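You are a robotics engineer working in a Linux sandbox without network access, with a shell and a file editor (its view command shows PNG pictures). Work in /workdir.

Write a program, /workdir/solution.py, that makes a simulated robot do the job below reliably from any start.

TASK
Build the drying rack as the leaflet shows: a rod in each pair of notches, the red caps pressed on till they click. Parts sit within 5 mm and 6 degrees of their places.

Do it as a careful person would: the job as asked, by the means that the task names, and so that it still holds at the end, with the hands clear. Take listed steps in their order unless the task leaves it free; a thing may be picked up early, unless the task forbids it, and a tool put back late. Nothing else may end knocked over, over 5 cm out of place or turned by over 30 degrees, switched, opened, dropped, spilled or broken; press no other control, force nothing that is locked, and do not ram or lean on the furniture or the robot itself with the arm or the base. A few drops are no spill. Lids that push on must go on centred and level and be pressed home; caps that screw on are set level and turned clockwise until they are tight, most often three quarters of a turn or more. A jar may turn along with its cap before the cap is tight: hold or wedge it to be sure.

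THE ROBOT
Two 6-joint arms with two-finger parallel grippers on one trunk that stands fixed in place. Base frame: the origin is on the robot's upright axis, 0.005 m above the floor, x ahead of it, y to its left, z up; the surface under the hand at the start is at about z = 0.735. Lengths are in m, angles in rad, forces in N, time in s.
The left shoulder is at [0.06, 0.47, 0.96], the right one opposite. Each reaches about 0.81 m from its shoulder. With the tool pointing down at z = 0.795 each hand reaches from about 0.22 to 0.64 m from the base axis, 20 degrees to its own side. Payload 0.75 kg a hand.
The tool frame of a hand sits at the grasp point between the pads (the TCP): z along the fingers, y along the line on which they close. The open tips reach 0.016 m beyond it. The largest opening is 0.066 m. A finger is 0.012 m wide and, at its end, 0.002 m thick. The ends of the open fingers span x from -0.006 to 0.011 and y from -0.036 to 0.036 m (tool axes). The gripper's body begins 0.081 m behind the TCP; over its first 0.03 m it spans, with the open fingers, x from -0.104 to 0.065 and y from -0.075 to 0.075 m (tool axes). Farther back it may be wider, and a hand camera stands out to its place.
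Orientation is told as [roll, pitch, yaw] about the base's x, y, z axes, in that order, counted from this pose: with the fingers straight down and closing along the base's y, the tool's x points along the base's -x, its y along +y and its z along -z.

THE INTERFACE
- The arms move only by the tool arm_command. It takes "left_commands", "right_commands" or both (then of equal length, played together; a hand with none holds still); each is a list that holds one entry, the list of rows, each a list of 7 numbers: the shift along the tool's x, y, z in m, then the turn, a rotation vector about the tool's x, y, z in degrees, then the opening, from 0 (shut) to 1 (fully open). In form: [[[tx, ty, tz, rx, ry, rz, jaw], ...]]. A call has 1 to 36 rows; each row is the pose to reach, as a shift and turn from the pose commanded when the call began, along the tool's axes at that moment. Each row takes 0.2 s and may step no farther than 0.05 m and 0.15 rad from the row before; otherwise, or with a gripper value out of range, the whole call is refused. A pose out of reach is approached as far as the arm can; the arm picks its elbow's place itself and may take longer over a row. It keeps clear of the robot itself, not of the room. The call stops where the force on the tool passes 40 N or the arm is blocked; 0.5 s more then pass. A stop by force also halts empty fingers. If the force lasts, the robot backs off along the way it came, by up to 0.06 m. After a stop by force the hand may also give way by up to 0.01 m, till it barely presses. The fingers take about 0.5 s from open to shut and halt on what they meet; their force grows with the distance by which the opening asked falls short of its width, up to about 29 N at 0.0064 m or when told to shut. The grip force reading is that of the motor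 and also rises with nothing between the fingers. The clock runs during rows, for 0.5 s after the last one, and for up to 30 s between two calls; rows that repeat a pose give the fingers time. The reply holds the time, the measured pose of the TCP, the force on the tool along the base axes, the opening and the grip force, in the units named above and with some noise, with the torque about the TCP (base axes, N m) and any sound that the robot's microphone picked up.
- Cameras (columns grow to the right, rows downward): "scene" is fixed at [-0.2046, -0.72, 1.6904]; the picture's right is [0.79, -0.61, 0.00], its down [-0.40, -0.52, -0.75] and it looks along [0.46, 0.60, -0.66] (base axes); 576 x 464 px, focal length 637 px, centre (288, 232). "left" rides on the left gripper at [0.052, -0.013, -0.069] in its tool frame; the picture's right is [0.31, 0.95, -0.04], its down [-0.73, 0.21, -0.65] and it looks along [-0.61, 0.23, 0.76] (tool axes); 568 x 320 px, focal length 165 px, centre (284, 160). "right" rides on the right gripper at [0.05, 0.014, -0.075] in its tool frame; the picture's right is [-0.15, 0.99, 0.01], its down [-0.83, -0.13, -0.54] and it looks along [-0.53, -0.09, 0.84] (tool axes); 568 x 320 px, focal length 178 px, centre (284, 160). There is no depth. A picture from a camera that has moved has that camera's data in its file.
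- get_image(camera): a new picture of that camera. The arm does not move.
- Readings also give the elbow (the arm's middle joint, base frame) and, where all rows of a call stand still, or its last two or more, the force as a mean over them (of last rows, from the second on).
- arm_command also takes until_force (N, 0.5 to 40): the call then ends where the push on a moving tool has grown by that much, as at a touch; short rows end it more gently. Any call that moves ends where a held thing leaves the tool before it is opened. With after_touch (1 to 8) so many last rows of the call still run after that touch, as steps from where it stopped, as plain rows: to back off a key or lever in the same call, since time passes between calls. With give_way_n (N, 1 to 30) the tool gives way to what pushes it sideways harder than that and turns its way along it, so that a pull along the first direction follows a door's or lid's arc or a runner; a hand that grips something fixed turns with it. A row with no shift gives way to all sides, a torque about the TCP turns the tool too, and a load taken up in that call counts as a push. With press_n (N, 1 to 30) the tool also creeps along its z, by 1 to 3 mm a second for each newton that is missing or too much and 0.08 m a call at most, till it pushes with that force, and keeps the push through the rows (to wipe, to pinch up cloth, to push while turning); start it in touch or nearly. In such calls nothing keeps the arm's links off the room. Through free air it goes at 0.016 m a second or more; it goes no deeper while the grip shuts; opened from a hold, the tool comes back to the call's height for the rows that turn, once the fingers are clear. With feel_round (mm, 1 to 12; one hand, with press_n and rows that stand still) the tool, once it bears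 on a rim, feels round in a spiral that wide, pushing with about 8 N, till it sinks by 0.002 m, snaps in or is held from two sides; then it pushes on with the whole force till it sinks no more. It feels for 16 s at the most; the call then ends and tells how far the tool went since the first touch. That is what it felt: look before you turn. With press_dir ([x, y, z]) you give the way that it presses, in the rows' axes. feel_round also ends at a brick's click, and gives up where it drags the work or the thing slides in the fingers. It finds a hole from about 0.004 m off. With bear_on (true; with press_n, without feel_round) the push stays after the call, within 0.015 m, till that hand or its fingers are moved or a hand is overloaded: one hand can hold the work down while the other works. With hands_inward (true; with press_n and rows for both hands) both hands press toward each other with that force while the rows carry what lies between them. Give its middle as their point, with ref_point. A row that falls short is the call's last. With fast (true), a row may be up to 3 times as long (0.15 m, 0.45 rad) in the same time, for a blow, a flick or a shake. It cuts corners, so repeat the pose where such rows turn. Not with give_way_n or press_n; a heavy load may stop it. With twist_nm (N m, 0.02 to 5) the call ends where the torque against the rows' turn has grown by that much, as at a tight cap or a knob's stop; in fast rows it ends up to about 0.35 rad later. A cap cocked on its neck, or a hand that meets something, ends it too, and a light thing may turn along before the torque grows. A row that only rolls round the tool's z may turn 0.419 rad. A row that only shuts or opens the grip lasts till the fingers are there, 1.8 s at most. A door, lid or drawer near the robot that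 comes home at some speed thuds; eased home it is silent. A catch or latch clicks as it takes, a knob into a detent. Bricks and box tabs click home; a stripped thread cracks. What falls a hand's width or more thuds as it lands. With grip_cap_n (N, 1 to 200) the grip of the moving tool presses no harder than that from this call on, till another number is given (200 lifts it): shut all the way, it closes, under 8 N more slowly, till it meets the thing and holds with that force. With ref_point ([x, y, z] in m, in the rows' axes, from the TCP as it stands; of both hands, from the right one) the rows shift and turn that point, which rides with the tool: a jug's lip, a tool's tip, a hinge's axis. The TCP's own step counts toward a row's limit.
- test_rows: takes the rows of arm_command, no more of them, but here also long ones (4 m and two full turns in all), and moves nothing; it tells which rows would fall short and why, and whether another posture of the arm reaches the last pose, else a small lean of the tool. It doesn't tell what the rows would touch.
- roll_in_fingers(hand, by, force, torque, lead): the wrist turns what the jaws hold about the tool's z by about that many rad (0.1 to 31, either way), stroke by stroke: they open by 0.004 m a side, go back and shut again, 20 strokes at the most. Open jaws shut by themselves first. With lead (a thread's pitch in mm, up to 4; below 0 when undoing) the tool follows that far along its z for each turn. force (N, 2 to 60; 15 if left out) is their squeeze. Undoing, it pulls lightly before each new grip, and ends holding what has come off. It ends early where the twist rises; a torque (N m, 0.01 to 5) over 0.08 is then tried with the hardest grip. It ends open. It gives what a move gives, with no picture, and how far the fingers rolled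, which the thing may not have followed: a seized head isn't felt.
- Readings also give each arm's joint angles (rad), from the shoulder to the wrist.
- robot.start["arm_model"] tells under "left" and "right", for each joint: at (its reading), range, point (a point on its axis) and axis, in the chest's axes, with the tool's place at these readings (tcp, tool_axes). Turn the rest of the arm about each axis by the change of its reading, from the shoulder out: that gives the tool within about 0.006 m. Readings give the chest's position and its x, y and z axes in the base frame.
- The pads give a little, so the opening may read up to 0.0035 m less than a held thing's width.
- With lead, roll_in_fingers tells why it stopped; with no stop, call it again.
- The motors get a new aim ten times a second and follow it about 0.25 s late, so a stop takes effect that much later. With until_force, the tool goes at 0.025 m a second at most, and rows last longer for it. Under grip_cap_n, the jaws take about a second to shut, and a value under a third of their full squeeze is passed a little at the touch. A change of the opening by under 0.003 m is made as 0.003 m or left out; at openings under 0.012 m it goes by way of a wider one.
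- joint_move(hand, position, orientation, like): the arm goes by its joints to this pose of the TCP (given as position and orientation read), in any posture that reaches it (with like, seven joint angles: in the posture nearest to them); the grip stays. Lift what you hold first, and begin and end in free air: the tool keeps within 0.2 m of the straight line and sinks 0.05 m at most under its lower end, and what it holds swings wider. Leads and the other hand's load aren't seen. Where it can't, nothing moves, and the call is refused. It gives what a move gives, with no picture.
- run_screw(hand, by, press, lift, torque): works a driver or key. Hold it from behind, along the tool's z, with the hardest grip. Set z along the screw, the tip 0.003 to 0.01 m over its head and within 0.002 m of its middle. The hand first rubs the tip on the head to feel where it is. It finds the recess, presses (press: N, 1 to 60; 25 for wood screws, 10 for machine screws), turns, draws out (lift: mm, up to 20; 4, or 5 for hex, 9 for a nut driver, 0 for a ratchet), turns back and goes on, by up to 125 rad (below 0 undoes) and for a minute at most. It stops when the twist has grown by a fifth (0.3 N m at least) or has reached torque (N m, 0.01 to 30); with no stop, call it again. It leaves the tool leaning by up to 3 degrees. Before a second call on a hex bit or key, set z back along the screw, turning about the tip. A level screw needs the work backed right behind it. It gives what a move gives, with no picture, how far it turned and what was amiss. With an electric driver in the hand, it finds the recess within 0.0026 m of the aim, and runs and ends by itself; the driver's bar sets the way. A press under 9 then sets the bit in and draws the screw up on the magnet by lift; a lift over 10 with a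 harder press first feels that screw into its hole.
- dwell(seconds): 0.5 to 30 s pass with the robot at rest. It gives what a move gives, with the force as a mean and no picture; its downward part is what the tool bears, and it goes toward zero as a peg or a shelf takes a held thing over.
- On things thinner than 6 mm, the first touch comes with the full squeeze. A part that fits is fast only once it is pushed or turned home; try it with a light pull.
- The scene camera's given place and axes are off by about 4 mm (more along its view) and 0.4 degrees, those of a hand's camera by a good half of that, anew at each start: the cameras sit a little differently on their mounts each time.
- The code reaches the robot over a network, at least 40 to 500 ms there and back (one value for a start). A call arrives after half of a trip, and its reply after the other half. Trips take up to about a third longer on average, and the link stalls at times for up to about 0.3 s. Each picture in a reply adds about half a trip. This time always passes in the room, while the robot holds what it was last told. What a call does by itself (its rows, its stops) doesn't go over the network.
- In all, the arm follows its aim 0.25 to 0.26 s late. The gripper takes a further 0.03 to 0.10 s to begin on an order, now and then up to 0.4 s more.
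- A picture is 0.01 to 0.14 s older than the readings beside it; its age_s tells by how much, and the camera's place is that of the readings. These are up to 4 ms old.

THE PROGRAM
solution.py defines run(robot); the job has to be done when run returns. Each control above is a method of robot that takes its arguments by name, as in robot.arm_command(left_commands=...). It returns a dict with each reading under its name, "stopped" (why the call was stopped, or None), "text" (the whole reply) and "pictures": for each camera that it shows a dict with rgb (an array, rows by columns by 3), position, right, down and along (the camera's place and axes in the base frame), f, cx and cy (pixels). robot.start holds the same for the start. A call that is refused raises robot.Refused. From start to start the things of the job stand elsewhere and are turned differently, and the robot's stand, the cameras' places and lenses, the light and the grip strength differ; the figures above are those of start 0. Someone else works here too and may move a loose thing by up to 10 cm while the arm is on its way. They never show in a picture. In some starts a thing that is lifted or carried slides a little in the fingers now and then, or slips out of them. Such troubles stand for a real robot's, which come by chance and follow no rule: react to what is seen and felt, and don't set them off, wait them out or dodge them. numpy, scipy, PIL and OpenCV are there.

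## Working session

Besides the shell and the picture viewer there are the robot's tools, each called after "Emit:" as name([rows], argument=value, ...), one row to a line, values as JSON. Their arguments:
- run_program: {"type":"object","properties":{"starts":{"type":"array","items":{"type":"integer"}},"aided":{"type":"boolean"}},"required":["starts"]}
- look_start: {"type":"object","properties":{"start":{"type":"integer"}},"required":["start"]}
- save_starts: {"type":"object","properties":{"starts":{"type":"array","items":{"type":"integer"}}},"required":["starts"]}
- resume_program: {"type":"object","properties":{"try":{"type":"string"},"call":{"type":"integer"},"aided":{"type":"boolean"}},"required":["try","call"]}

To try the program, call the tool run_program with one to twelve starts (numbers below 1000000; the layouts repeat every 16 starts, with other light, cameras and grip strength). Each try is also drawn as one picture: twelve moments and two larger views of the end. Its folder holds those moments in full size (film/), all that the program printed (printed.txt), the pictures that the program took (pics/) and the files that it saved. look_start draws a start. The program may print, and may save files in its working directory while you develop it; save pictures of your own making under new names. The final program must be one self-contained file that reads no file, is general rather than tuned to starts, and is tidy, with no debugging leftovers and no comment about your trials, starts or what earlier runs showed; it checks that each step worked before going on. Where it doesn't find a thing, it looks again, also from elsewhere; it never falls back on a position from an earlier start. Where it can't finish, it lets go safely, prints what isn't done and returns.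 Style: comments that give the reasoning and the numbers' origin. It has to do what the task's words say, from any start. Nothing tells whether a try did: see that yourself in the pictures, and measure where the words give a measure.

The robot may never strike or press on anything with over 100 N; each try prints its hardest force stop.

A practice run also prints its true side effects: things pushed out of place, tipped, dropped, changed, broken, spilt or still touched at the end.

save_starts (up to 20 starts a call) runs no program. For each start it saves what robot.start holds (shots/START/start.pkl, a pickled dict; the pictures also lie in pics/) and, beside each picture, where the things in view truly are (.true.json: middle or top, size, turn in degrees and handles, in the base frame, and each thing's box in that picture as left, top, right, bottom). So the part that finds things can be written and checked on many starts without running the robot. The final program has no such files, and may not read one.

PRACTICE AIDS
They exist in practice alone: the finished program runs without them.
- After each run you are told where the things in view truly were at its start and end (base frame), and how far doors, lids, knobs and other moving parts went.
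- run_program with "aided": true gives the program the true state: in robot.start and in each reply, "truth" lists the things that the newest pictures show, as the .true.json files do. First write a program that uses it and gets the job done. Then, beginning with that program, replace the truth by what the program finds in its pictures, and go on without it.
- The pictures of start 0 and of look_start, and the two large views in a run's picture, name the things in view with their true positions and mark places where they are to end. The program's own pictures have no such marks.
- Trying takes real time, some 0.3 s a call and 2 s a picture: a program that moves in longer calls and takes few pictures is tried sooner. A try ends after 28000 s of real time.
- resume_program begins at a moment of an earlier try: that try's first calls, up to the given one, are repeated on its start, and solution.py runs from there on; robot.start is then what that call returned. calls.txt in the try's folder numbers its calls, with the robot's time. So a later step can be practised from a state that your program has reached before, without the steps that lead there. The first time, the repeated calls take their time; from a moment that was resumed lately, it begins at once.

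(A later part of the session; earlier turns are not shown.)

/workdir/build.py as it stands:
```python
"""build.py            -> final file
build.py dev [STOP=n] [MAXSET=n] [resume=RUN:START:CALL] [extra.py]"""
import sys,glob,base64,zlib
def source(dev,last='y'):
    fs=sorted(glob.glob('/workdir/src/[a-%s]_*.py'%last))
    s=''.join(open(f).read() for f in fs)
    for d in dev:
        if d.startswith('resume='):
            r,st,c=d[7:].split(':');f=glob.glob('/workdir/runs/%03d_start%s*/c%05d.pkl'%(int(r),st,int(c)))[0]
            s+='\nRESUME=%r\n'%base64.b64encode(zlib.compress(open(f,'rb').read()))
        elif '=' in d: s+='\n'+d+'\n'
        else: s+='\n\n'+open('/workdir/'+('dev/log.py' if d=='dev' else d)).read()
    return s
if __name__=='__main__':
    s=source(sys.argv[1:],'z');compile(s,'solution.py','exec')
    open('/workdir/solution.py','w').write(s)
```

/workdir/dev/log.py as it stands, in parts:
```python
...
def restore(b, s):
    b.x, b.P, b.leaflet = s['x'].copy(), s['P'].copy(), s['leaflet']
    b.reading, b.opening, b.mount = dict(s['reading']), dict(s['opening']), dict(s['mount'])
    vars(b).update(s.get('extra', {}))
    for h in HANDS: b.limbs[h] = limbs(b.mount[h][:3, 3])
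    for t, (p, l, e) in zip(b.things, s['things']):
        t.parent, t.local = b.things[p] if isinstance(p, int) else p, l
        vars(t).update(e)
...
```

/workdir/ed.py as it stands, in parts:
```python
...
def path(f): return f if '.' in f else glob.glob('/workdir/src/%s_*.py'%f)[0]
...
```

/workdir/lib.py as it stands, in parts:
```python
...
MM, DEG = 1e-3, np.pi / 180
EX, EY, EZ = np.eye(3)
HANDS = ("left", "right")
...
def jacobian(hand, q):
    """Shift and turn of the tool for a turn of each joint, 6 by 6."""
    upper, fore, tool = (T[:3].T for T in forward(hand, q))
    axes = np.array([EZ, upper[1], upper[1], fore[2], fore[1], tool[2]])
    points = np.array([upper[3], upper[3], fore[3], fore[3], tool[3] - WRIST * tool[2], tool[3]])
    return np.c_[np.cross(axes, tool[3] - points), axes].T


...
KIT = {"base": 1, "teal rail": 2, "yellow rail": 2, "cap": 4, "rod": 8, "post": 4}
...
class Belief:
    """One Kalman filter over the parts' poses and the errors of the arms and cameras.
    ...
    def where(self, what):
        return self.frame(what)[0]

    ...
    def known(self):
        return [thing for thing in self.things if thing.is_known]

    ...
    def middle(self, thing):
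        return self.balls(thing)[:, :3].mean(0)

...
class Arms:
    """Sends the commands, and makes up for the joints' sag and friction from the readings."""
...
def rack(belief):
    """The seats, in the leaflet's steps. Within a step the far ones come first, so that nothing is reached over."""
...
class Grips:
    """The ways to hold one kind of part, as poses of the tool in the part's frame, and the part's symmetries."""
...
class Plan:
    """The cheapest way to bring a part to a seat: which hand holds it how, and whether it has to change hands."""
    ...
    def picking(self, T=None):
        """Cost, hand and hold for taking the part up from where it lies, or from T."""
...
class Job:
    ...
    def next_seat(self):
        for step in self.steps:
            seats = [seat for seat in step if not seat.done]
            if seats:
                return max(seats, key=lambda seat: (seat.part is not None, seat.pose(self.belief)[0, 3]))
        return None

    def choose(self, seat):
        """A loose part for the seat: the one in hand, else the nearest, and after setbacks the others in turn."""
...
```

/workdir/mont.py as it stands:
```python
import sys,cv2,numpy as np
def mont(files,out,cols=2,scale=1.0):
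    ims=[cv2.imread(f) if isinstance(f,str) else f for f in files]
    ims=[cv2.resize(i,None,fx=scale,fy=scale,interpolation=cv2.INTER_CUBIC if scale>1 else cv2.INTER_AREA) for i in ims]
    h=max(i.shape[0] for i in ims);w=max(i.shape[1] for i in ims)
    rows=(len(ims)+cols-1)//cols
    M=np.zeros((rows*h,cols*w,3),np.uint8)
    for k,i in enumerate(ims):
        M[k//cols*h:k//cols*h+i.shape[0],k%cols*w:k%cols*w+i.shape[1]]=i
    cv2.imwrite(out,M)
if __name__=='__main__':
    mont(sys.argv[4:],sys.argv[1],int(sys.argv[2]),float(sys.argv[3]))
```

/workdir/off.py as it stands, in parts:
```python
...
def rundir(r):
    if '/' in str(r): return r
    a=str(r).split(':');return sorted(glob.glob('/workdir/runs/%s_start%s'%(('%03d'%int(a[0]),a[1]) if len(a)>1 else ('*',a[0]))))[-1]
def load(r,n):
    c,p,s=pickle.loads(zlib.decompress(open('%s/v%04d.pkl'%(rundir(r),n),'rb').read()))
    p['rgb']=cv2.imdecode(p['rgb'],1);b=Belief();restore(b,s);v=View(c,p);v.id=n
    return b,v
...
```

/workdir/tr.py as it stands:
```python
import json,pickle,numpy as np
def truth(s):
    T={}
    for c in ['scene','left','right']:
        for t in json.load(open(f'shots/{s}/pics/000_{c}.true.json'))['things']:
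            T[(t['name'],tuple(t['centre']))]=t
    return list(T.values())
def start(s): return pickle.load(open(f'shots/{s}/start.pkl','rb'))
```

Emit:
run_program(starts=[3,12,32])

```text
start 3: the program ran to its end; ended at 370 s after 194 calls; force stops 0; side effects: none; picture: runs/011_start3/film.png
truly, at the start (base frame, m): drying rack base middle [0.481, -0.098, 0.772], turned -97.0 degrees; wooden rack post middle [0.631, -0.426, 0.769], turned 174.0 degrees; wooden rack post middle [0.591, -0.422, 0.769], turned 174.0 degrees; wooden rack post middle [0.551, -0.417, 0.769], turned 174.0 degrees; wooden rack post middle [0.511, -0.413, 0.769], turned 174.0 degrees; teal notched rail middle [0.467, -0.405, 0.765], turned 174.0 degrees; teal notched rail middle [0.424, -0.4, 0.765], turned -6.0 degrees; wooden drying rod middle [0.536, 0.343, 0.768], turned 86.0 degrees; wooden drying rod middle [0.534, 0.309, 0.768], turned -94.0 degrees; wooden drying rod middle [0.532, 0.275, 0.768], turned -94.0 degrees; wooden drying rod middle [0.529, 0.241, 0.768], turned -94.0 degrees; yellow notched rail middle [0.337, -0.403, 0.765], turned 178.0 degrees; yellow notched rail middle [0.38, -0.404, 0.765], turned -4.0 degrees; wooden drying rod middle [0.527, 0.208, 0.768], turned -94.0 degrees; wooden drying rod middle [0.525, 0.174, 0.768], turned -94.0 degrees; wooden drying rod middle [0.522, 0.14, 0.768], turned -94.0 degrees
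truly, at the end (base frame, m): drying rack base middle [0.481, -0.098, 0.772], turned -97.0 degrees; wooden rack post middle [0.632, -0.426, 0.769], turned 174.0 degrees; wooden rack post middle [0.552, -0.24, 0.87], turned -36.0 degrees; wooden rack post middle [0.584, 0.023, 0.87], turned 3.0 degrees; wooden rack post middle [0.512, -0.413, 0.769], turned 174.0 degrees; teal notched rail middle [0.467, -0.405, 0.765], turned 174.0 degrees; teal notched rail middle [0.424, -0.4, 0.765], turned -6.0 degrees; wooden drying rod middle [0.536, 0.343, 0.768], turned 86.0 degrees; wooden drying rod middle [0.534, 0.309, 0.768], turned -94.0 degrees; wooden drying rod middle [0.532, 0.275, 0.768], turned -94.0 degrees; wooden drying rod middle [0.529, 0.241, 0.768], turned -94.0 degrees; yellow notched rail middle [0.337, -0.403, 0.765], turned 177.0 degrees; yellow notched rail middle [0.38, -0.404, 0.765], turned -4.0 degrees; wooden drying rod middle [0.527, 0.208, 0.768], turned -94.0 degrees; wooden drying rod middle [0.525, 0.174, 0.768], turned -94.0 degrees; wooden drying rod middle [0.522, 0.14, 0.768], turned -94.0 degrees
done 2
calls 194 t 368.0 wall 415 cpu 75 pics 60

start 12: the program ran to its end; ended at 169 s after 59 calls; force stops 0; side effects: none; picture: runs/011_start12/film.png
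truly, at the start (base frame, m): drying rack base middle [0.524, 0.003, 0.765], turned -98.0 degrees; wooden rack post middle [0.649, -0.287, 0.762], turned 177.0 degrees; wooden rack post middle [0.611, -0.285, 0.762], turned 177.0 degrees; wooden rack post middle [0.574, -0.283, 0.762], turned 177.0 degrees; wooden rack post middle [0.536, -0.281, 0.762], turned 177.0 degrees; teal notched rail middle [0.494, -0.276, 0.758], turned 177.0 degrees; teal notched rail middle [0.453, -0.274, 0.758], turned 0.0 degrees; wooden drying rod middle [0.56, 0.441, 0.761], turned 86.0 degrees; wooden drying rod middle [0.558, 0.409, 0.761], turned -94.0 degrees; wooden drying rod middle [0.556, 0.377, 0.761], turned -94.0 degrees; wooden drying rod middle [0.553, 0.346, 0.761], turned -94.0 degrees; yellow notched rail middle [0.371, -0.269, 0.758], turned -5.0 degrees; yellow notched rail middle [0.412, -0.272, 0.758], turned 177.0 degrees; wooden drying rod middle [0.551, 0.314, 0.761], turned -94.0 degrees; wooden drying rod middle [0.549, 0.282, 0.761], turned -94.0 degrees; wooden drying rod middle [0.546, 0.25, 0.761], turned -94.0 degrees
truly, at the end (base frame, m): drying rack base middle [0.524, 0.003, 0.765], turned -98.0 degrees; wooden rack post middle [0.649, -0.287, 0.762], turned 177.0 degrees; wooden rack post middle [0.611, -0.285, 0.762], turned 177.0 degrees; wooden rack post middle [0.574, -0.283, 0.762], turned 177.0 degrees; wooden rack post middle [0.536, -0.281, 0.762], turned 177.0 degrees; teal notched rail middle [0.494, -0.276, 0.758], turned 177.0 degrees; teal notched rail middle [0.453, -0.274, 0.758], turned 0.0 degrees; wooden drying rod middle [0.56, 0.441, 0.761], turned 86.0 degrees; wooden drying rod middle [0.558, 0.409, 0.761], turned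 -94.0 degrees; wooden drying rod middle [0.556, 0.377, 0.761], turned -94.0 degrees; wooden drying rod middle [0.553, 0.346, 0.761], turned -94.0 degrees; yellow notched rail middle [0.371, -0.269, 0.758], turned -5.0 degrees; yellow notched rail middle [0.412, -0.272, 0.758], turned 177.0 degrees; wooden drying rod middle [0.551, 0.314, 0.761], turned -94.0 degrees; wooden drying rod middle [0.549, 0.282, 0.761], turned -94.0 degrees; wooden drying rod middle [0.546, 0.25, 0.761], turned -94.0 degrees
Trying again: no way to bring the post to its place
Trying again: no way to bring the post to its place
done 0
calls 59 t 152.7 wall 194 cpu 68 pics 24

start 32: the program ran to its end; ended at 583 s after 274 calls; force stops 2, the hardest at 43 N; side effects: rack post is still touched; picture: runs/011_start32/film.png
truly, at the start (base frame, m): drying rack base middle [0.42, 0.141, 0.756], turned -74.0 degrees; wooden rack post middle [0.628, -0.138, 0.754], turned -168.0 degrees; wooden rack post middle [0.593, -0.145, 0.754], turned -168.0 degrees; wooden rack post middle [0.558, -0.152, 0.754], turned -168.0 degrees; wooden rack post middle [0.523, -0.159, 0.754], turned -168.0 degrees; teal notched rail middle [0.483, -0.164, 0.75], turned -168.0 degrees; teal notched rail middle [0.406, -0.186, 0.75], turned -169.0 degrees; wooden drying rod middle [0.306, 0.532, 0.753], turned 105.0 degrees; wooden drying rod middle [0.314, 0.503, 0.753], turned -75.0 degrees; wooden drying rod middle [0.321, 0.474, 0.753], turned -75.0 degrees; wooden drying rod middle [0.329, 0.445, 0.753], turned -75.0 degrees; yellow notched rail middle [0.37, -0.188, 0.75], turned -168.0 degrees; yellow notched rail middle [0.445, -0.172, 0.75], turned -168.0 degrees;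 wooden drying rod middle [0.337, 0.416, 0.753], turned -75.0 degrees; wooden drying rod middle [0.345, 0.387, 0.753], turned -75.0 degrees; wooden drying rod middle [0.352, 0.358, 0.753], turned -75.0 degrees
truly, at the end (base frame, m): drying rack base middle [0.42, 0.141, 0.756], turned -74.0 degrees; wooden rack post middle [0.63, -0.137, 0.754], turned -168.0 degrees; wooden rack post middle [0.529, 0.504, 0.997], turned 9.0 degrees; wooden rack post middle [0.526, 0.049, 0.843], turned 57.0 degrees; wooden rack post middle [0.525, -0.158, 0.754], turned -168.0 degrees; teal notched rail middle [0.485, -0.164, 0.75], turned -168.0 degrees; teal notched rail middle [0.407, -0.185, 0.75], turned -169.0 degrees; wooden drying rod middle [0.306, 0.532, 0.753], turned 105.0 degrees; wooden drying rod middle [0.314, 0.503, 0.753], turned -75.0 degrees; wooden drying rod middle [0.321, 0.474, 0.753], turned -75.0 degrees; wooden drying rod middle [0.329, 0.445, 0.753], turned -75.0 degrees; yellow notched rail middle [0.372, -0.187, 0.75], turned -168.0 degrees; yellow notched rail middle [0.447, -0.172, 0.75], turned -168.0 degrees; wooden drying rod middle [0.337, 0.416, 0.753], turned -75.0 degrees; wooden drying rod middle [0.345, 0.387, 0.753], turned -75.0 degrees; wooden drying rod middle [0.352, 0.358, 0.753], turned -75.0 degrees
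Trying again: the left arm stopped: stopped in row 1 (left hand): the force on the tool passed its limit at 43 N (the readings are from after the stop); the commanded pose is now the measured one
Trying again: the left arm stopped: stopped in row 1 (left hand): the force on the tool passed its limit at 40 N (the readings are from after the stop); the commanded pose is now the measured one
done 1
calls 274 t 582.4 wall 668 cpu 91 pics 73
```

```bash
cd /workdir && cat runs/011_start3/log.txt | cut -c1-200 | sed -n '38,175p'
```

```text
[  38    85]   see v10 right  base0 0.87/1033(2.4,0.4)
[  38    85]   see v11 right  base0 0.88/851(0.6,0.1)
[  38    85]   see v12 right  base0 0.91/1150(1.3,0.1)
[  38    85]   see v13 right  base0 0.70/1886(1.5,0.2)
[  38    85]   see v14 scene  base0 0.88/1087(0.0,0.0)
[  39    90]    travel r vantage [49.0 -43.8 81.9] q [-0.2 0.6 1.7 0.7 1.2 1.3] off 3.7
[  40    90]   see v15 right 
[  41    94]    travel r vantage [35.3 -44.4 83.4] q [-0.3 0.3 2.2 0.8 1.1 0.9] off 1.6
[  42    94]   see v16 right  teal1 0.70/552(0.8,0.2) teal2 0.71/627(1.0,0.3)
[  43    99]    travel r vantage [55.9 -59.4 82.6] q [-0.4 0.6 1.7 0.6 0.7 0.7] off 2.7
[  44    99]   see v17 right  teal2 0.50/110(2.1,0.2)
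[  44    99]  SEEK cap False missing 2
[  45   104]    travel r stand_aside [37.2 -64.2 102.1] q [-0.5 -0.0 1.7 0.0 1.5 0.7] off 3.2
[  46   108]    travel l vantage [55.7 20.0 84.7] q [-0.6 0.9 0.8 0.3 1.5 1.3] off 5.2
[  47   108]   see v18 left 
[  48   116]    travel l vantage [50.4 31.8 84.4] q [-0.3 0.5 1.5 0.0 1.1 1.5] off 3.6
[  49   116]   see v19 left  rod9 0.96/234(3.5,0.2) rod10 0.74/275(2.4,0.2) rod11 0.66/461(2.9,0.3)
[  50   123]    travel l vantage [48.8 9.4 85.3] q [-0.8 0.7 1.2 0.1 1.0 1.0] off 3.0
[  51   123]   see v20 left  base0 0.78/774(0.4,0.2)
[  52   128]    travel l vantage [51.4 14.1 84.8] q [-0.7 0.8 1.0 0.2 1.3 1.0] off 2.3
[  53   128]   see v21 left  rod9 0.73/770(1.8,0.2) rod10 0.56/245(1.5,0.1) rod14 0.71/637(0.4,0.1)
[  54   137]    travel l stand_aside [49.4 70.9 98.4] q [0.5 0.5 1.1 0.0 1.6 1.0] off 2.4
[  55   141]    travel r vantage [37.4 -6.4 85.6] q [1.1 0.7 1.3 -0.4 1.3 1.1] off 3.3
[  56   141]   see v22 right  base0 0.71/1436(1.1,0.3)
[  57   149]    travel r vantage [24.5 -72.1 82.9] q [-0.9 0.1 2.2 0.0 0.8 0.5] off 3.3
[  58   149]   see v23 right 
[  59   155]    travel r vantage [67.4 -46.3 85.4] q [-0.2 0.8 1.3 1.4 0.9 0.3] off 1.8
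[  60   155]   see v24 right 
[  61   160]    travel r vantage [45.7 -58.7 83.6] q [-0.5 0.4 1.9 0.6 0.8 0.7] off 3.3
[  62   160]   see v25 right  teal1 0.71/263(1.2,0.4) teal2 0.81/164(1.2,0.3) yell3 0.90/413(1.2,0.4) yell4 0.89/346(1.1,0.4) cap5 0.82/207(1.4,0.3) cap6 0.92/200(1.1,0.3)
[  63   166]    travel r vantage [70.1 -50.5 81.8] q [-0.2 1.0 0.9 0.6 0.9 2.5] off 2.0
[  64   166]   see v26 right  cap5 0.88/119(1.8,0.4) cap6 0.85/201(2.1,0.4)
[  64   166]  SEEK rod False missing 1
[  65   174]    travel r vantage [58.0 -44.9 82.7] q [-0.2 0.9 1.1 0.7 1.4 0.5] off 3.7
[  66   174]   see v27 right  teal1 0.61/743(0.6,0.3) teal2 0.77/1366(0.5,0.3) cap6 0.80/208(1.0,0.2)
[  67   183]    travel r vantage [55.1 -45.6 84.1] q [-0.0 0.5 1.6 0.2 0.9 -0.1] off 1.4
[  68   183]   see v28 right  cap5 0.86/248(0.8,0.4) post17 0.66/373(0.8,0.3)
[  68   183] SEAT 1 post [58.6 2.3 76.1] base [483.8 -97.7 744.6] -97.0 scale 1.0588
[  68   183]  TAKE right post18 at[ 0  0 57] z[ 0.9 -0.  -0.4] x[-0.4 -0.  -0.9] toolz [0.0 0.4 -0.9]
[  69   194]    travel r take [55.8 -39.4 82.7] q [0.0 0.7 1.4 0.4 1.1 1.4] off 2.1
[  70   194]   see v29 right  post18 0.76/557(0.8,0.1)
[  72   198]     step r z50.9 off [-0.4 0.8 1.1 0.1 -0.2 -0.1]  F [0.8 0.2 0.2] o27.9
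[  73   198]   see v30 right  post18 0.83/402(0.3,0.0)
[  74   200]     step r z30.9 off [0.4 -0.3 -0.5 -0.1 -0.2 -0.0]  F [-0.7 0.2 0.4] o27.9
[  75   201]   took o13.3 grip 32.8
[  76   203]     step r z53.8 off [1.8 0.2 2.0 0.2 -0.5 0.2]  F [-0.4 0.2 -1.1] o13.3
[  77   204]     step r z88.7 off [2.9 -0.1 2.0 0.1 -0.1 0.1]  F [-0.4 1.0 -2.3] o13.3
[  77   204]  FIT right post18
[  78   211]    travel r fit [57.8 2.1 88.1] q [0.9 1.0 1.0 -1.5 0.6 1.7] off 2.0
[  79   211]   see v31 scene  base0 0.88/565(0.2,0.1) post18 0.54/130(1.0,0.8)
[  80   211]   see v32 right  post18 0.79/231(1.2,0.3)
[  81   217]    travel l vantage [58.2 9.6 91.1] q [-0.4 1.1 0.6 -1.0 1.4 1.5] off 1.0
[  82   217]   see v33 left  base0 0.83/468(2.5,0.5) post18 0.71/464(2.5,1.2)
[  82   217]   measured post18 h [59.1] aside 2.5 turn 0.6 sd [0.4 0.8 0.5] at[ 0  0 56] z[ 0.9 -0.  -0.4] x[-0.4 -0.  -0.9]
[  83   219]     step r z115.4 off [1.0 -1.0 -4.1 -0.4 0.5 -0.1]  F [-2.2 -1.9 1.2] o13.3
[  84   220]     step r z111.8 off [0.2 0.3 -0.5 -0.0 0.3 -0.1]  F [-3.5 -3.7 1.5] o13.3
[  85   220]   see v34 left  base0 0.81/287(0.3,0.1) post18 0.77/454(0.9,0.2)
[  86   220]   see v35 right  base0 0.83/48(0.8,0.1) post18 0.76/232(0.2,0.1)
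[  86   220]   measured post18 h [33.4] aside 1.5 turn 0.4 sd [0.4 0.4 0.3] at[ 0  0 57] z[ 0.9 -0.  -0.4] x[-0.4 -0.  -0.9]
[  87   223]     step r z112.6 off [-0.9 -0.3 -0.7 -0.1 0.1 0.1]  F [-3.8 -2.9 0.3] o13.3
[  88   224]     step r z110.7 off [-0.4 0.3 1.2 0.4 -0.3 0.1]  F [1.8 4.9 -1.4] o13.3
[  89   225]     step r z108.6 off [0.5 0.4 3.2 0.6 -0.3 -0.2]  F [2.9 4.4 -1.7] o13.3
[  90   226]     step r z109.2 off [0.2 0.3 2.6 0.1 -0.2 0.0]  F [0.1 0.3 -1.3] o13.3
[  91   227]     step r z109.2 off [0.2 0.3 2.6 0.1 -0.2 0.0]  F [0.7 -0.3 -2.3] o13.3
[  92   228]     step r z109.4 off [0.2 0.2 2.5 0.3 -0.1 -0.1]  F [0.1 0.9 -2.3] o13.3
[  93   229]     step r z109.6 off [-1.6 -2.3 -3.2 -0.6 0.3 -0.0] push 0.0 F [-1.9 -3.0 1.1] o13.3
[  94   230]     step r z106.9 off [-0.9 -0.9 -0.3 -0.0 0.0 -0.0] push 1.5 F [2.7 3.1 -2.3] o13.3
[  95   232]     step r z106.6 off [-0.8 -0.9 -2.7 -0.1 0.2 -0.1] push 0.9 F [-0.4 0.0 1.0] o13.3
[  96   233]     step r z99.7 off [1.2 0.7 4.0 -0.5 -0.5 0.2] push 3.0 F [1.4 0.7 1.7] o13.3
[  97   234]     step r z91.4 off [1.2 -0.4 3.0 0.2 -0.4 0.1] push 1.8 F [-3.6 -5.0 1.7] o13.3
[  98   235]     step r z80.0 off [-0.1 -0.8 -0.2 0.3 -0.3 0.1] push 1.1 F [-4.8 -4.2 2.7] o13.3
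[  99   236]     step r z79.9 off [-0.5 -0.9 -2.9 0.1 0.3 -0.0] push 1.1 F [-4.8 -4.1 4.1] o13.3
[ 100   237]     step r z79.8 off [-0.5 -0.8 -2.9 0.0 0.5 -0.2] push 3.4 F [-1.9 -1.7 7.2] o13.3
[ 101   238]     step r z79.8 off [-0.6 -0.6 -3.0 0.1 0.4 -0.1] push 7.2 F [-2.5 -3.6 11.9] o13.3
[ 102   239]     step r z79.8 off [-0.9 -0.6 -3.0 0.2 0.0 -0.1] push 12.0 F [-3.2 -3.9 17.8] o13.3
[ 103   241]     step r z79.8 off [0.4 -0.6 0.1 0.3 0.1 -0.1] push 0.0 F [-3.6 -3.7 3.7] o13.3
[ 104   241]   see v36 left  base0 0.72/248(0.3,0.0) post18 0.64/405(4.1,0.5)
[ 105   241]   see v37 right  base0 0.75/458(1.6,0.5) post18 0.83/76(2.0,0.5)
[ 105   241]   measured post18 h [6.0] aside 0.3 turn 0.6 sd [0.4 0.4 0.5] at[ 1  0 52] z[ 0.9 -0.  -0.4] x[-0.4 -0.  -0.9]
[ 106   243]     step r z105.7 off [-0.1 -0.3 1.8 -0.1 0.0 0.0] push 0.0 F [3.2 4.2 -2.3] o13.3
[ 107   245]     step r z105.5 off [0.6 -0.3 1.9 0.1 -0.1 -0.1]  F [2.7 3.6 -2.8] o13.3
[ 108   246]     step r z105.9 off [0.7 -0.1 1.6 0.2 -0.2 -0.0]  F [1.3 1.9 -1.4] o13.3
[ 109   247]     step r z108.0 off [0.2 -1.0 -0.5 -0.2 0.5 -0.2]  F [1.5 2.2 -2.1] o13.3
[ 110   248]     step r z106.3 off [0.3 0.2 1.2 -0.1 -0.3 0.2]  F [2.3 3.2 -1.4] o13.3
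[ 111   249]     step r z106.6 off [0.7 -0.0 0.9 0.0 -0.2 0.2]  F [1.5 1.5 -1.9] o13.3
[ 112   250]     step r z106.3 off [0.2 -0.1 1.1 0.1 -0.0 -0.2]  F [2.9 4.1 -2.0] o13.3
[ 113   250]   see v38 left  base0 0.71/276(0.2,0.1) post18 0.77/445(3.3,0.1)
[ 114   250]   see v39 right  base0 0.78/125(1.2,0.2) post18 0.89/210(1.1,0.1)
[ 114   250]   measured post18 h [29.6] aside 1.1 turn 0.3 sd [0.4 0.3 0.5] at[ 2  0 55] z[ 0.9 -0.  -0.4] x[-0.4 -0.  -0.9]
[ 115   253]     step r z112.4 off [-0.2 0.0 -1.9 -0.1 0.2 -0.1]  F [1.4 1.2 -2.1] o13.3
[ 116   254]     step r z114.8 off [-1.5 -1.6 -4.4 -0.0 0.3 -0.1]  F [-3.1 -2.9 1.3] o13.3
[ 117   255]     step r z112.8 off [-1.0 -1.1 -2.4 0.0 0.1 -0.1]  F [1.6 1.6 -1.1] o13.3
[ 118   256]     step r z110.7 off [-0.3 -0.1 -0.3 0.3 -0.0 -0.1]  F [2.4 3.0 -0.7] o13.3
[ 119   257]     step r z108.2 off [-0.6 -0.6 -0.8 -0.5 0.1 0.1] push 0.0 F [-1.3 -1.6 1.0] o13.3
[ 120   258]     step r z103.6 off [0.5 -0.0 1.7 -0.1 -0.2 0.1] push 0.0 F [0.5 0.2 2.0] o13.3
[ 121   259]     step r z99.9 off [0.0 -0.1 0.7 -0.1 -0.2 0.1] push 0.0 F [-2.4 -2.3 1.5] o13.3
[ 122   260]     step r z97.8 off [-0.2 -0.6 -1.6 -0.4 0.2 0.0] push 0.0 F [-1.9 -1.6 2.6] o13.3
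[ 123   262]     step r z93.6 off [0.1 0.0 -1.3 -0.4 0.0 0.1] push 0.0 F [-1.8 -2.1 1.0] o13.3
[ 124   263]     step r z85.0 off [0.1 0.0 -1.2 -0.6 0.0 0.1] push 0.0 F [-2.2 -2.0 1.1] o13.3
[ 125   264]     step r z79.6 off [0.2 -0.1 -1.2 -0.4 0.0 0.1] push 0.0 F [-2.8 -3.8 3.5] o13.3
[ 126   265]     step r z79.5 off [-0.0 -0.6 -2.9 -0.1 0.3 -0.1] push 0.0 F [-3.8 -5.2 3.7] o13.3
[ 127   266]     step r z79.5 off [-0.1 -0.5 -2.9 -0.1 0.4 -0.0] push 1.5 F [-3.4 -2.5 5.5] o13.3
[ 128   267]     step r z79.5 off [-0.2 -0.5 -2.9 -0.2 0.5 -0.1] push 4.0 F [-6.8 -7.2 10.4] o13.3
[ 129   268]     step r z79.5 off [-0.2 -0.5 -3.0 -0.1 0.4 0.0] push 8.4 F [-2.8 -2.9 12.2] o13.3
[ 130   269]     step r z79.6 off [-0.3 -0.3 -3.0 -0.1 0.4 0.0] push 12.0 F [-0.6 0.7 16.1] o13.3
[ 131   270]     step r z79.5 off [0.8 0.1 0.1 -0.1 0.1 -0.1] push 0.0 F [3.1 3.1 0.0] o13.3
[ 132   270]   see v40 left  base0 0.69/256(0.3,0.1) post18 0.71/398(1.0,0.3)
[ 133   270]   see v41 right  base0 0.75/448(1.2,0.4) post18 0.73/76(0.8,0.3)
[ 133   270]   measured post18 h [2.1] aside 0.7 turn 0.3 sd [0.4 0.4 0.5] at[ 1  0 56] z[ 0.9 -0.  -0.4] x[-0.4 -0.  -0.9]
[ 134   273]     step r z79.2 off [-0.4 -0.4 -0.1 -0.1 0.1 -0.0] push 0.0 F [1.3 2.3 -0.1] o13.3
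[ 136   276]     step r z86.9 off [1.5 0.5 1.0 0.2 0.0 -0.1] push 0.0 F [2.6 3.2 -2.3] o28.2
[ 137   277]     step r z97.9 off [-0.2 -0.4 1.7 0.3 0.1 0.1] push 0.0 F [2.2 3.9 -2.6] o28.2
[ 138   277]   see v42 left  base0 0.74/336(0.4,0.2) post18 0.75/451(1.1,0.3)
[ 139   277]   see v43 right  base0 0.92/401(1.4,0.2) post18 0.75/225(1.3,0.2)
[ 140   277]   see v44 scene  base0 0.89/820(0.5,0.0) post18 0.51/134(0.4,0.1)
[ 140   277]   measured post18 h [2.0] aside 0.2 turn 0.1 sd [0.3 0.4 0.3] 
[ 140   277] SEAT 3 post [55.4 -24.0 76.1] base [484.4 -98.0 744.5] -97.1 scale 1.0594
[ 141   286]    travel l stand_aside [49.3 70.9 98.4] q [0.5 0.5 1.1 0.0 1.6 1.5] off 2.5
[ 141   286]  TAKE right post17 at[ 0  0 57] z[ 0.9 -0.  -0.4] x[-0.4 -0.  -0.9] toolz [0.0 0.4 -0.9]
[ 143   293]    travel r take [59.8 -40.0 82.7] q [-0.0 0.8 1.2 0.4 1.2 1.5] off 1.8
[ 144   293]   see v45 right  post17 0.75/557(1.1,0.4)
[ 146   297]     step r z50.3 off [2.4 -0.1 1.8 0.0 -0.6 0.3]  F [-2.1 -0.7 0.6] o27.9
[ 147   298]     step r z50.6 off [1.6 -0.3 1.5 -0.1 -0.3 0.0]  F [-1.9 0.6 0.6] o27.9
[ 148   299]     step r z51.3 off [0.6 -0.0 0.8 -0.1 -0.1 -0.1]  F [-3.2 -0.3 -0.5] o27.9
[ 149   299]   see v46 right  post17 0.84/394(0.4,0.1)
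[ 150   301]     step r z32.4 off [-0.3 0.1 -1.9 -0.1 0.4 0.1]  F [-1.3 -0.4 0.7] o27.9
[ 151   302]     step r z28.9 off [0.9 0.4 1.6 0.0 -0.0 0.1]  F [-4.1 0.2 1.0] o27.9
[ 152   303]     step r z29.6 off [-0.2 0.4 0.9 0.1 -0.1 0.2]  F [-2.1 -0.5 0.0] o27.9
[ 153   305]   took o13.3 grip 33.1
[ 154   306]     step r z53.7 off [0.1 -0.9 1.4 -0.1 -0.3 -0.0]  F [0.7 0.0 -2.2] o13.3
[ 155   308]     step r z93.9 off [-1.0 -0.2 -3.8 0.2 0.4 -0.1]  F [3.7 0.4 -1.1] o13.3
[ 155   308]  FIT right post17
[ 156   314]    travel r fit [54.8 -23.6 88.3] q [0.8 0.7 1.6 -1.4 1.2 2.2] off 1.8
[ 157   314]   see v47 scene  base0 0.84/827(0.1,0.1) post17 0.58/86(0.4,0.8)
[ 158   314]   see v48 right  post17 0.87/231(1.8,0.6)
[ 159   325]    travel l vantage [51.0 -4.6 96.8] q [-0.7 0.8 1.0 -1.0 0.8 1.9] off 2.3
[ 160   325]   see v49 left  base0 0.92/469(1.2,0.2) post17 0.64/217(2.2,0.4)
[ 161   327]    travel l vantage [50.1 0.3 104.8] q [-0.7 0.4 1.4 -1.0 0.4 2.2] off 3.5
```

```bash
cd /workdir && grep -v "see v" runs/011_start12/log.txt | cut -c1-160 | grep -v travel; grep -n -A48 "TAKE left" runs/011_start32/log.txt | cut -c1-170 | head -62
```

```text
[  56   130] SEAT 1 post [61.6 12.2 75.5] base [518.7 10.5 739.1] -97.9 scale 0.9926
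[  56   130] SETBACK in fill no way to bring the post to its place
[  56   130] STOCK
[  58   153] SEAT 1 post [61.6 12.2 75.5] base [518.5 10.6 739.0] -97.9 scale 0.9926
[  58   153] SETBACK in fill no way to bring the post to its place
[  58   153] STOCK
[  59   153] SEAT 1 post [61.6 12.2 75.5] base [518.5 10.6 739.1] -97.9 scale 0.9924
136:[ 126   279]  TAKE left post18 at[ 0  0 51] z[-0.9 -0.3 -0.2] x[ 0.2  0.1 -1. ] toolz [-0.1 -1.0 -0.2]
137-[ 127   284]    travel l take [40.1 14.3 87.6] q [-0.4 0.6 1.9 -1.6 1.2 2.1] off 2.6
138-[ 128   284]   see v42 left  post18 0.73/408(1.0,0.3)
139-[ 130   288]     step l z134.5 off [1.1 -0.7 1.2 0.0 -0.4 0.1]  F [-1.8 1.7 0.9] o26.0
140-[ 131   289]     step l z134.7 off [-0.4 -0.2 0.9 0.0 -0.3 -0.1]  F [0.5 0.4 -3.1] o26.0
141-[ 132   289]   see v43 left  post18 0.79/270(0.5,0.2)
142-[ 133   291]     step l z131.1 off [1.6 -0.1 0.1 0.1 -0.2 0.1]  F [-2.2 1.0 1.1] o26.0
143-[ 134   292]     step l z130.2 off [0.3 0.0 1.0 0.0 0.1 -0.1]  F [-0.7 1.8 -0.4] o26.0
144-[ 135   293]   took o11.5 grip 26.4
145-[ 136   294]     step r z189.5 off [-0.1 0.1 0.1 -0.1 0.1 0.0] push 0.0 F [1.7 2.1 -1.9] o11.5
146-[ 138   297]     step r z192.5 off [-0.2 0.3 0.3 -0.1 -0.2 0.2] push 0.0 F [3.4 3.0 -1.6] o34.5
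147-[ 139   299]     step r z197.1 off [-0.6 -0.1 -0.5 -0.2 -0.2 0.1] push 0.0 F [3.6 2.3 -2.0] o34.5
148-[ 139   299]  FIT left post18
149-[ 140   303]    travel r stand_aside [54.2 -59.4 98.7] q [-0.3 0.5 1.1 -0.0 1.5 -1.8] off 2.3
150-[ 142   315]    travel l fit [45.1 27.2 86.2] q [-0.9 0.7 1.8 1.3 1.4 -2.5] off 2.2
151-[ 143   315]   see v44 scene  base0 0.86/625(0.2,0.0) post18 0.65/122(1.6,0.2)
152-[ 144   315]   see v45 left  post18 0.88/173(1.7,0.4)
153-[ 145   322]    travel r vantage [47.3 8.3 97.7] q [0.7 1.1 0.6 1.3 1.1 1.2] off 3.0
154-[ 147   323]   see v46 right  base0 0.92/557(0.9,0.1) post18 0.74/264(0.9,0.2)
155-[ 148   329]    travel r vantage [45.2 4.7 90.9] q [0.7 0.7 1.4 1.8 0.7 2.3] off 1.6
156-[ 149   329]   see v47 right  base0 0.95/538(0.8,0.1) post18 0.80/246(0.9,0.1)
157-[ 149   329]   measured post18 h [57.3] aside 1.3 turn 0.6 sd [0.4 0.9 0.5] at[ 1  0 50] z[-0.9 -0.2 -0.2] x[ 0.2  0.1 -1. ]
158-[ 150   332]     step l z101.0 off [0.8 -0.7 1.8 -0.4 -0.3 0.3]  F [-1.6 1.7 0.0] o11.5
159-[ 151   332]     step l z101.8 off [-0.5 0.9 1.0 0.0 -0.1 -0.1]  F [0.4 0.3 0.4] o11.5
160-[ 152   334]     step l z102.1 off [-0.2 0.7 0.7 0.1 -0.1 -0.1]  F [1.2 -1.5 -0.7] o11.5
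161-[ 153   335]     step l z102.8 off [0.5 -0.3 -0.0 -0.2 -0.1 0.0]  F [1.1 -2.1 0.2] o11.5
162-[ 154   335]   see v48 left  base0 0.74/263(1.8,0.3) post18 0.86/176(1.5,0.3)
163-[ 155   335]   see v49 right  base0 0.95/479(0.1,0.1) post18 0.72/244(0.2,0.2)
164-[ 156   341]    travel r vantage [52.2 2.5 98.3] q [0.6 0.8 1.0 1.4 0.9 1.3] off 2.2
165-[ 157   341]   see v50 right  base0 0.75/495(0.2,0.0) post18 0.70/249(0.2,0.1)
166-[ 157   341]   measured post18 h [34.5] aside 0.6 turn 0.1 sd [0.3 0.5 0.3] at[ 0  0 50] z[-0.9 -0.2 -0.2] x[ 0.2  0.1 -1. ]
167-[ 158   343]     step l z99.4 off [0.3 -0.0 0.1 -0.0 0.0 0.0] push 0.0 F [-0.6 0.6 0.6] o11.5
168-[ 159   344]     step l z94.8 off [0.1 0.2 1.7 -0.2 -0.1 0.0] push 0.0 F [-1.8 1.9 1.7] o11.5
169-[ 160   345]     step l z91.2 off [-0.1 -0.4 0.6 0.0 0.1 -0.1] push 0.0 F [-0.7 0.8 0.8] o11.5
170-[ 161   346]     step l z86.5 off [-0.1 -0.1 0.5 -0.3 -0.2 0.1] push 0.0 F [-1.0 1.4 0.7] o11.5
171-[ 162   347]     step l z77.0 off [-0.2 0.2 0.5 -0.3 -0.1 0.0] push 0.0 F [-2.1 0.6 0.8] o11.5
172-[ 163   348]     step l z70.2 off [0.1 -0.0 0.3 -0.2 -0.2 -0.2] push 0.0 F [-1.9 2.5 1.0] o11.5
173-[ 164   350]     step l z69.6 off [-0.3 0.4 -2.4 -0.7 0.2 0.2] push 0.0 F [-2.9 1.6 8.4] o11.8
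174-[ 165   351]     step l z69.5 off [-0.4 0.5 -2.8 -0.6 0.2 0.3] push 1.5 F [-2.4 1.3 9.6] o11.8
175-[ 166   352]     step l z69.3 off [-0.8 0.2 -2.7 -0.7 0.4 0.3] push 4.0 F [-3.7 2.8 16.5] o11.8
176-[ 167   353]     step l z68.2 off [-0.9 0.0 -1.8 -0.4 0.1 0.3] push 8.4 F [-3.7 3.1 16.7] o11.8
177-[ 168   354]     step l z62.4 off [-1.1 -0.1 2.9 0.2 -0.7 0.3] push 12.0 F [-4.4 2.3 17.7] o12.0
178-[ 169   355]     step l z57.2 off [-1.3 -0.2 0.8 0.1 -0.8 0.7] push 12.0 F [-7.1 7.4 24.5] o11.8
179-[ 170   356] TEXT arm_command left joints allow a turn about the tool's z of: [5.585, -0.349] | stops so far: 1, the hardest at 43 N | stopped in row 1 (left hand): t
180-[ 170   356] SETBACK in step the left arm stopped: stopped in row 1 (left hand): the force on the tool passed its limit at 43 N (the readings are from after the stop)
181-[ 170   356] STOCK
182-[ 172   359]     step l z77.0 off [-0.2 -0.2 0.5 -0.1 0.1 0.1] push 0.0 F [1.6 -2.0 0.4] o11.5
183-[ 173   360]     step l z96.4 off [0.0 0.1 0.6 0.0 -0.1 -0.0] push 0.0 F [1.5 -2.0 0.3] o11.5
184-[ 174   362]     step l z116.6 off [-0.4 -0.0 -0.2 0.1 -0.0 -0.1] push 0.0 F [2.0 -1.7 -0.4] o11.5
--
219:[ 208   451]  TAKE left post18 at[ 0  0 51] z[-0.8  0.5 -0.4] x[ 0.3 -0.2 -0.9] toolz [-0.4 -0.9 -0.2]
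220-[ 210   458]    travel l take [31.8 17.8 86.2] q [-0.3 0.6 2.1 -1.4 1.4 1.8] off 2.2
221-[ 211   458]   see v62 left  post18 0.78/429(1.7,0.3)
222-[ 213   461]     step l z119.6 off [1.1 -0.9 1.6 0.0 -0.7 0.2]  F [-1.2 0.3 1.4] o26.5
223-[ 214   462]     step l z121.2 off [-0.4 0.4 0.0 -0.1 -0.2 -0.1]  F [0.5 -0.1 -2.2] o26.5
224-[ 215   462]   see v63 left  post18 0.75/300(0.7,0.1)
225-[ 216   464]     step l z117.1 off [0.7 0.0 -0.3 -0.2 -0.1 0.1]  F [-1.2 0.8 1.1] o26.5
226-[ 217   466]   took o11.8 grip 27.3
227-[ 218   467]     step r z161.6 off [0.0 0.2 0.1 -0.0 0.0 -0.1] push 0.0 F [0.9 2.0 -2.1] o11.8
228-[ 220   470]     step r z172.8 off [-1.0 1.0 -4.4 -0.3 -0.3 0.1] push 0.0 F [2.1 3.1 -1.6] o33.8
229-[ 221   471]     step r z181.9 off [-0.5 0.5 -4.7 -0.4 -0.2 0.2] push 0.0 F [1.9 2.8 -1.4] o33.8
230-[ 221   471]  FIT left post18
```

```bash
cd /workdir && cat >> off.py <<'E'
def job(r,c=None):
    f=sorted(glob.glob(rundir(r)+'/c[0-9]*.pkl'));f=f[-1] if c is None else [x for x in f if int(x[-9:-4])<=c][-1]
    s=pickle.load(open(f,'rb'));j=Job.__new__(Job);b=j.belief=Belief();restore(b,s['b']);j.steps=rack(b);j.seats=sum(j.steps,[]);j.trays=s['trays']
    for seat,(p,d,n) in zip(j.seats,s['seats']): seat.part,seat.done=None if p is None else b.things[p],d
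    j.grips={k:Grips(b,k) for k in list(KIT)[1:]}
    return j,b
E
cat > t_stiff.py <<'E'
from off import *
R=[[] for _ in range(6)]
for f in sorted(glob.glob(sys.argv[1]+'/calls.pkl')):
    C=pickle.load(open(f,'rb'))
    for h in HANDS:
        c=[x for x in C if x[0]==h];X=[];Y=[]
        for a,x in zip(c,c[1:]):
            if x[1]=='sink' and x[6][2]>5:
                J=jacobian(h,x[4]);X.append(x[3]-x[4]-Arms.DROOP*J[2]);Y.append(-J.T@x[6])
        if len(X)>2:
            X,Y=np.array(X),np.array(Y);print(f,h,len(X))
            for j in range(6): print('  ',j,'%.0f'%(Y[:,j]@Y[:,j]/(X[:,j]@Y[:,j])),' '.join('%.1f:%.1f'%p for p in sorted(zip(X[:,j]/DEG,Y[:,j]))[-12:]))
E
export OMP_NUM_THREADS=1; python t_stiff.py 'runs/011*'; cat > tmp/z.py <<'E'
import sys; sys.path.insert(0,'.')
from off import *
j,b=job('11:12');s=j.next_seat();p=j.choose(s);P=Plan(b,j.grips['post'],p,s)
print([P.to_go[h].min() for h in HANDS],P.picking()[0],b.where(p),b.table)
for t in b.known(): print(t.kind,(b.middle(t)-b.table*EZ)*1e3,b.where(t)[:3,2])
E
python tmp/z.py
```

```text
[np.float64(1.0478020789828766), np.float64(3.3061833114911487)] inf [[ 0.    1.   -0.07  0.36]
 [ 0.02 -0.07 -1.   -0.16]
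 [-1.    0.   -0.02  0.76]
 [ 0.    0.    0.    1.  ]] 0.7390558939703193
base [518.68  10.57  31.76] [ 0. -0.  1.]
teal rail [ 489.98 -268.33   16.88] [-0.01  0.    1.  ]
teal rail [ 449.16 -266.43   17.03] [ 0. -0.  1.]
yellow rail [ 367.73 -262.62   17.51] [-0. -0.  1.]
yellow rail [ 408.47 -264.53   17.45] [-0.02 -0.    1.  ]
cap [ 544.13 -406.15   14.47] [ 0.01 -0.01  1.  ]
cap [ 435.4  -398.09   15.02] [ 0.01 -0.    1.  ]
cap [ 603.93 -402.5    13.77] [-0.01 -0.    1.  ]
cap [ 368.2  -386.02   15.31] [ 0.01 -0.    1.  ]
rod [534.55 225.41  18.5 ] [-1.    0.07  0.01]
rod [546.37 385.14  19.03] [-1.    0.07  0.01]
rod [548.88 448.57  20.87] [-1.    0.07  0.01]
rod [542.99 257.03  21.17] [-1.    0.07 -0.01]
rod [544.89 353.13  18.68] [-1.    0.07  0.01]
rod [547.88 417.03  19.24] [-1.    0.07  0.01]
rod [539.5  289.65  21.99] [-1.    0.07  0.01]
rod [541.38 320.9   22.06] [-1.    0.07  0.01]
post [ 534.61 -273.86   18.45] [-0.06 -1.    0.01]
post [ 570.64 -275.08   19.65] [-0.06 -1.    0.01]
post [ 644.7  -278.44   20.  ] [-0.04 -1.   -0.  ]
post [ 350.85 -257.42   19.49] [-0.07 -1.   -0.02]
```

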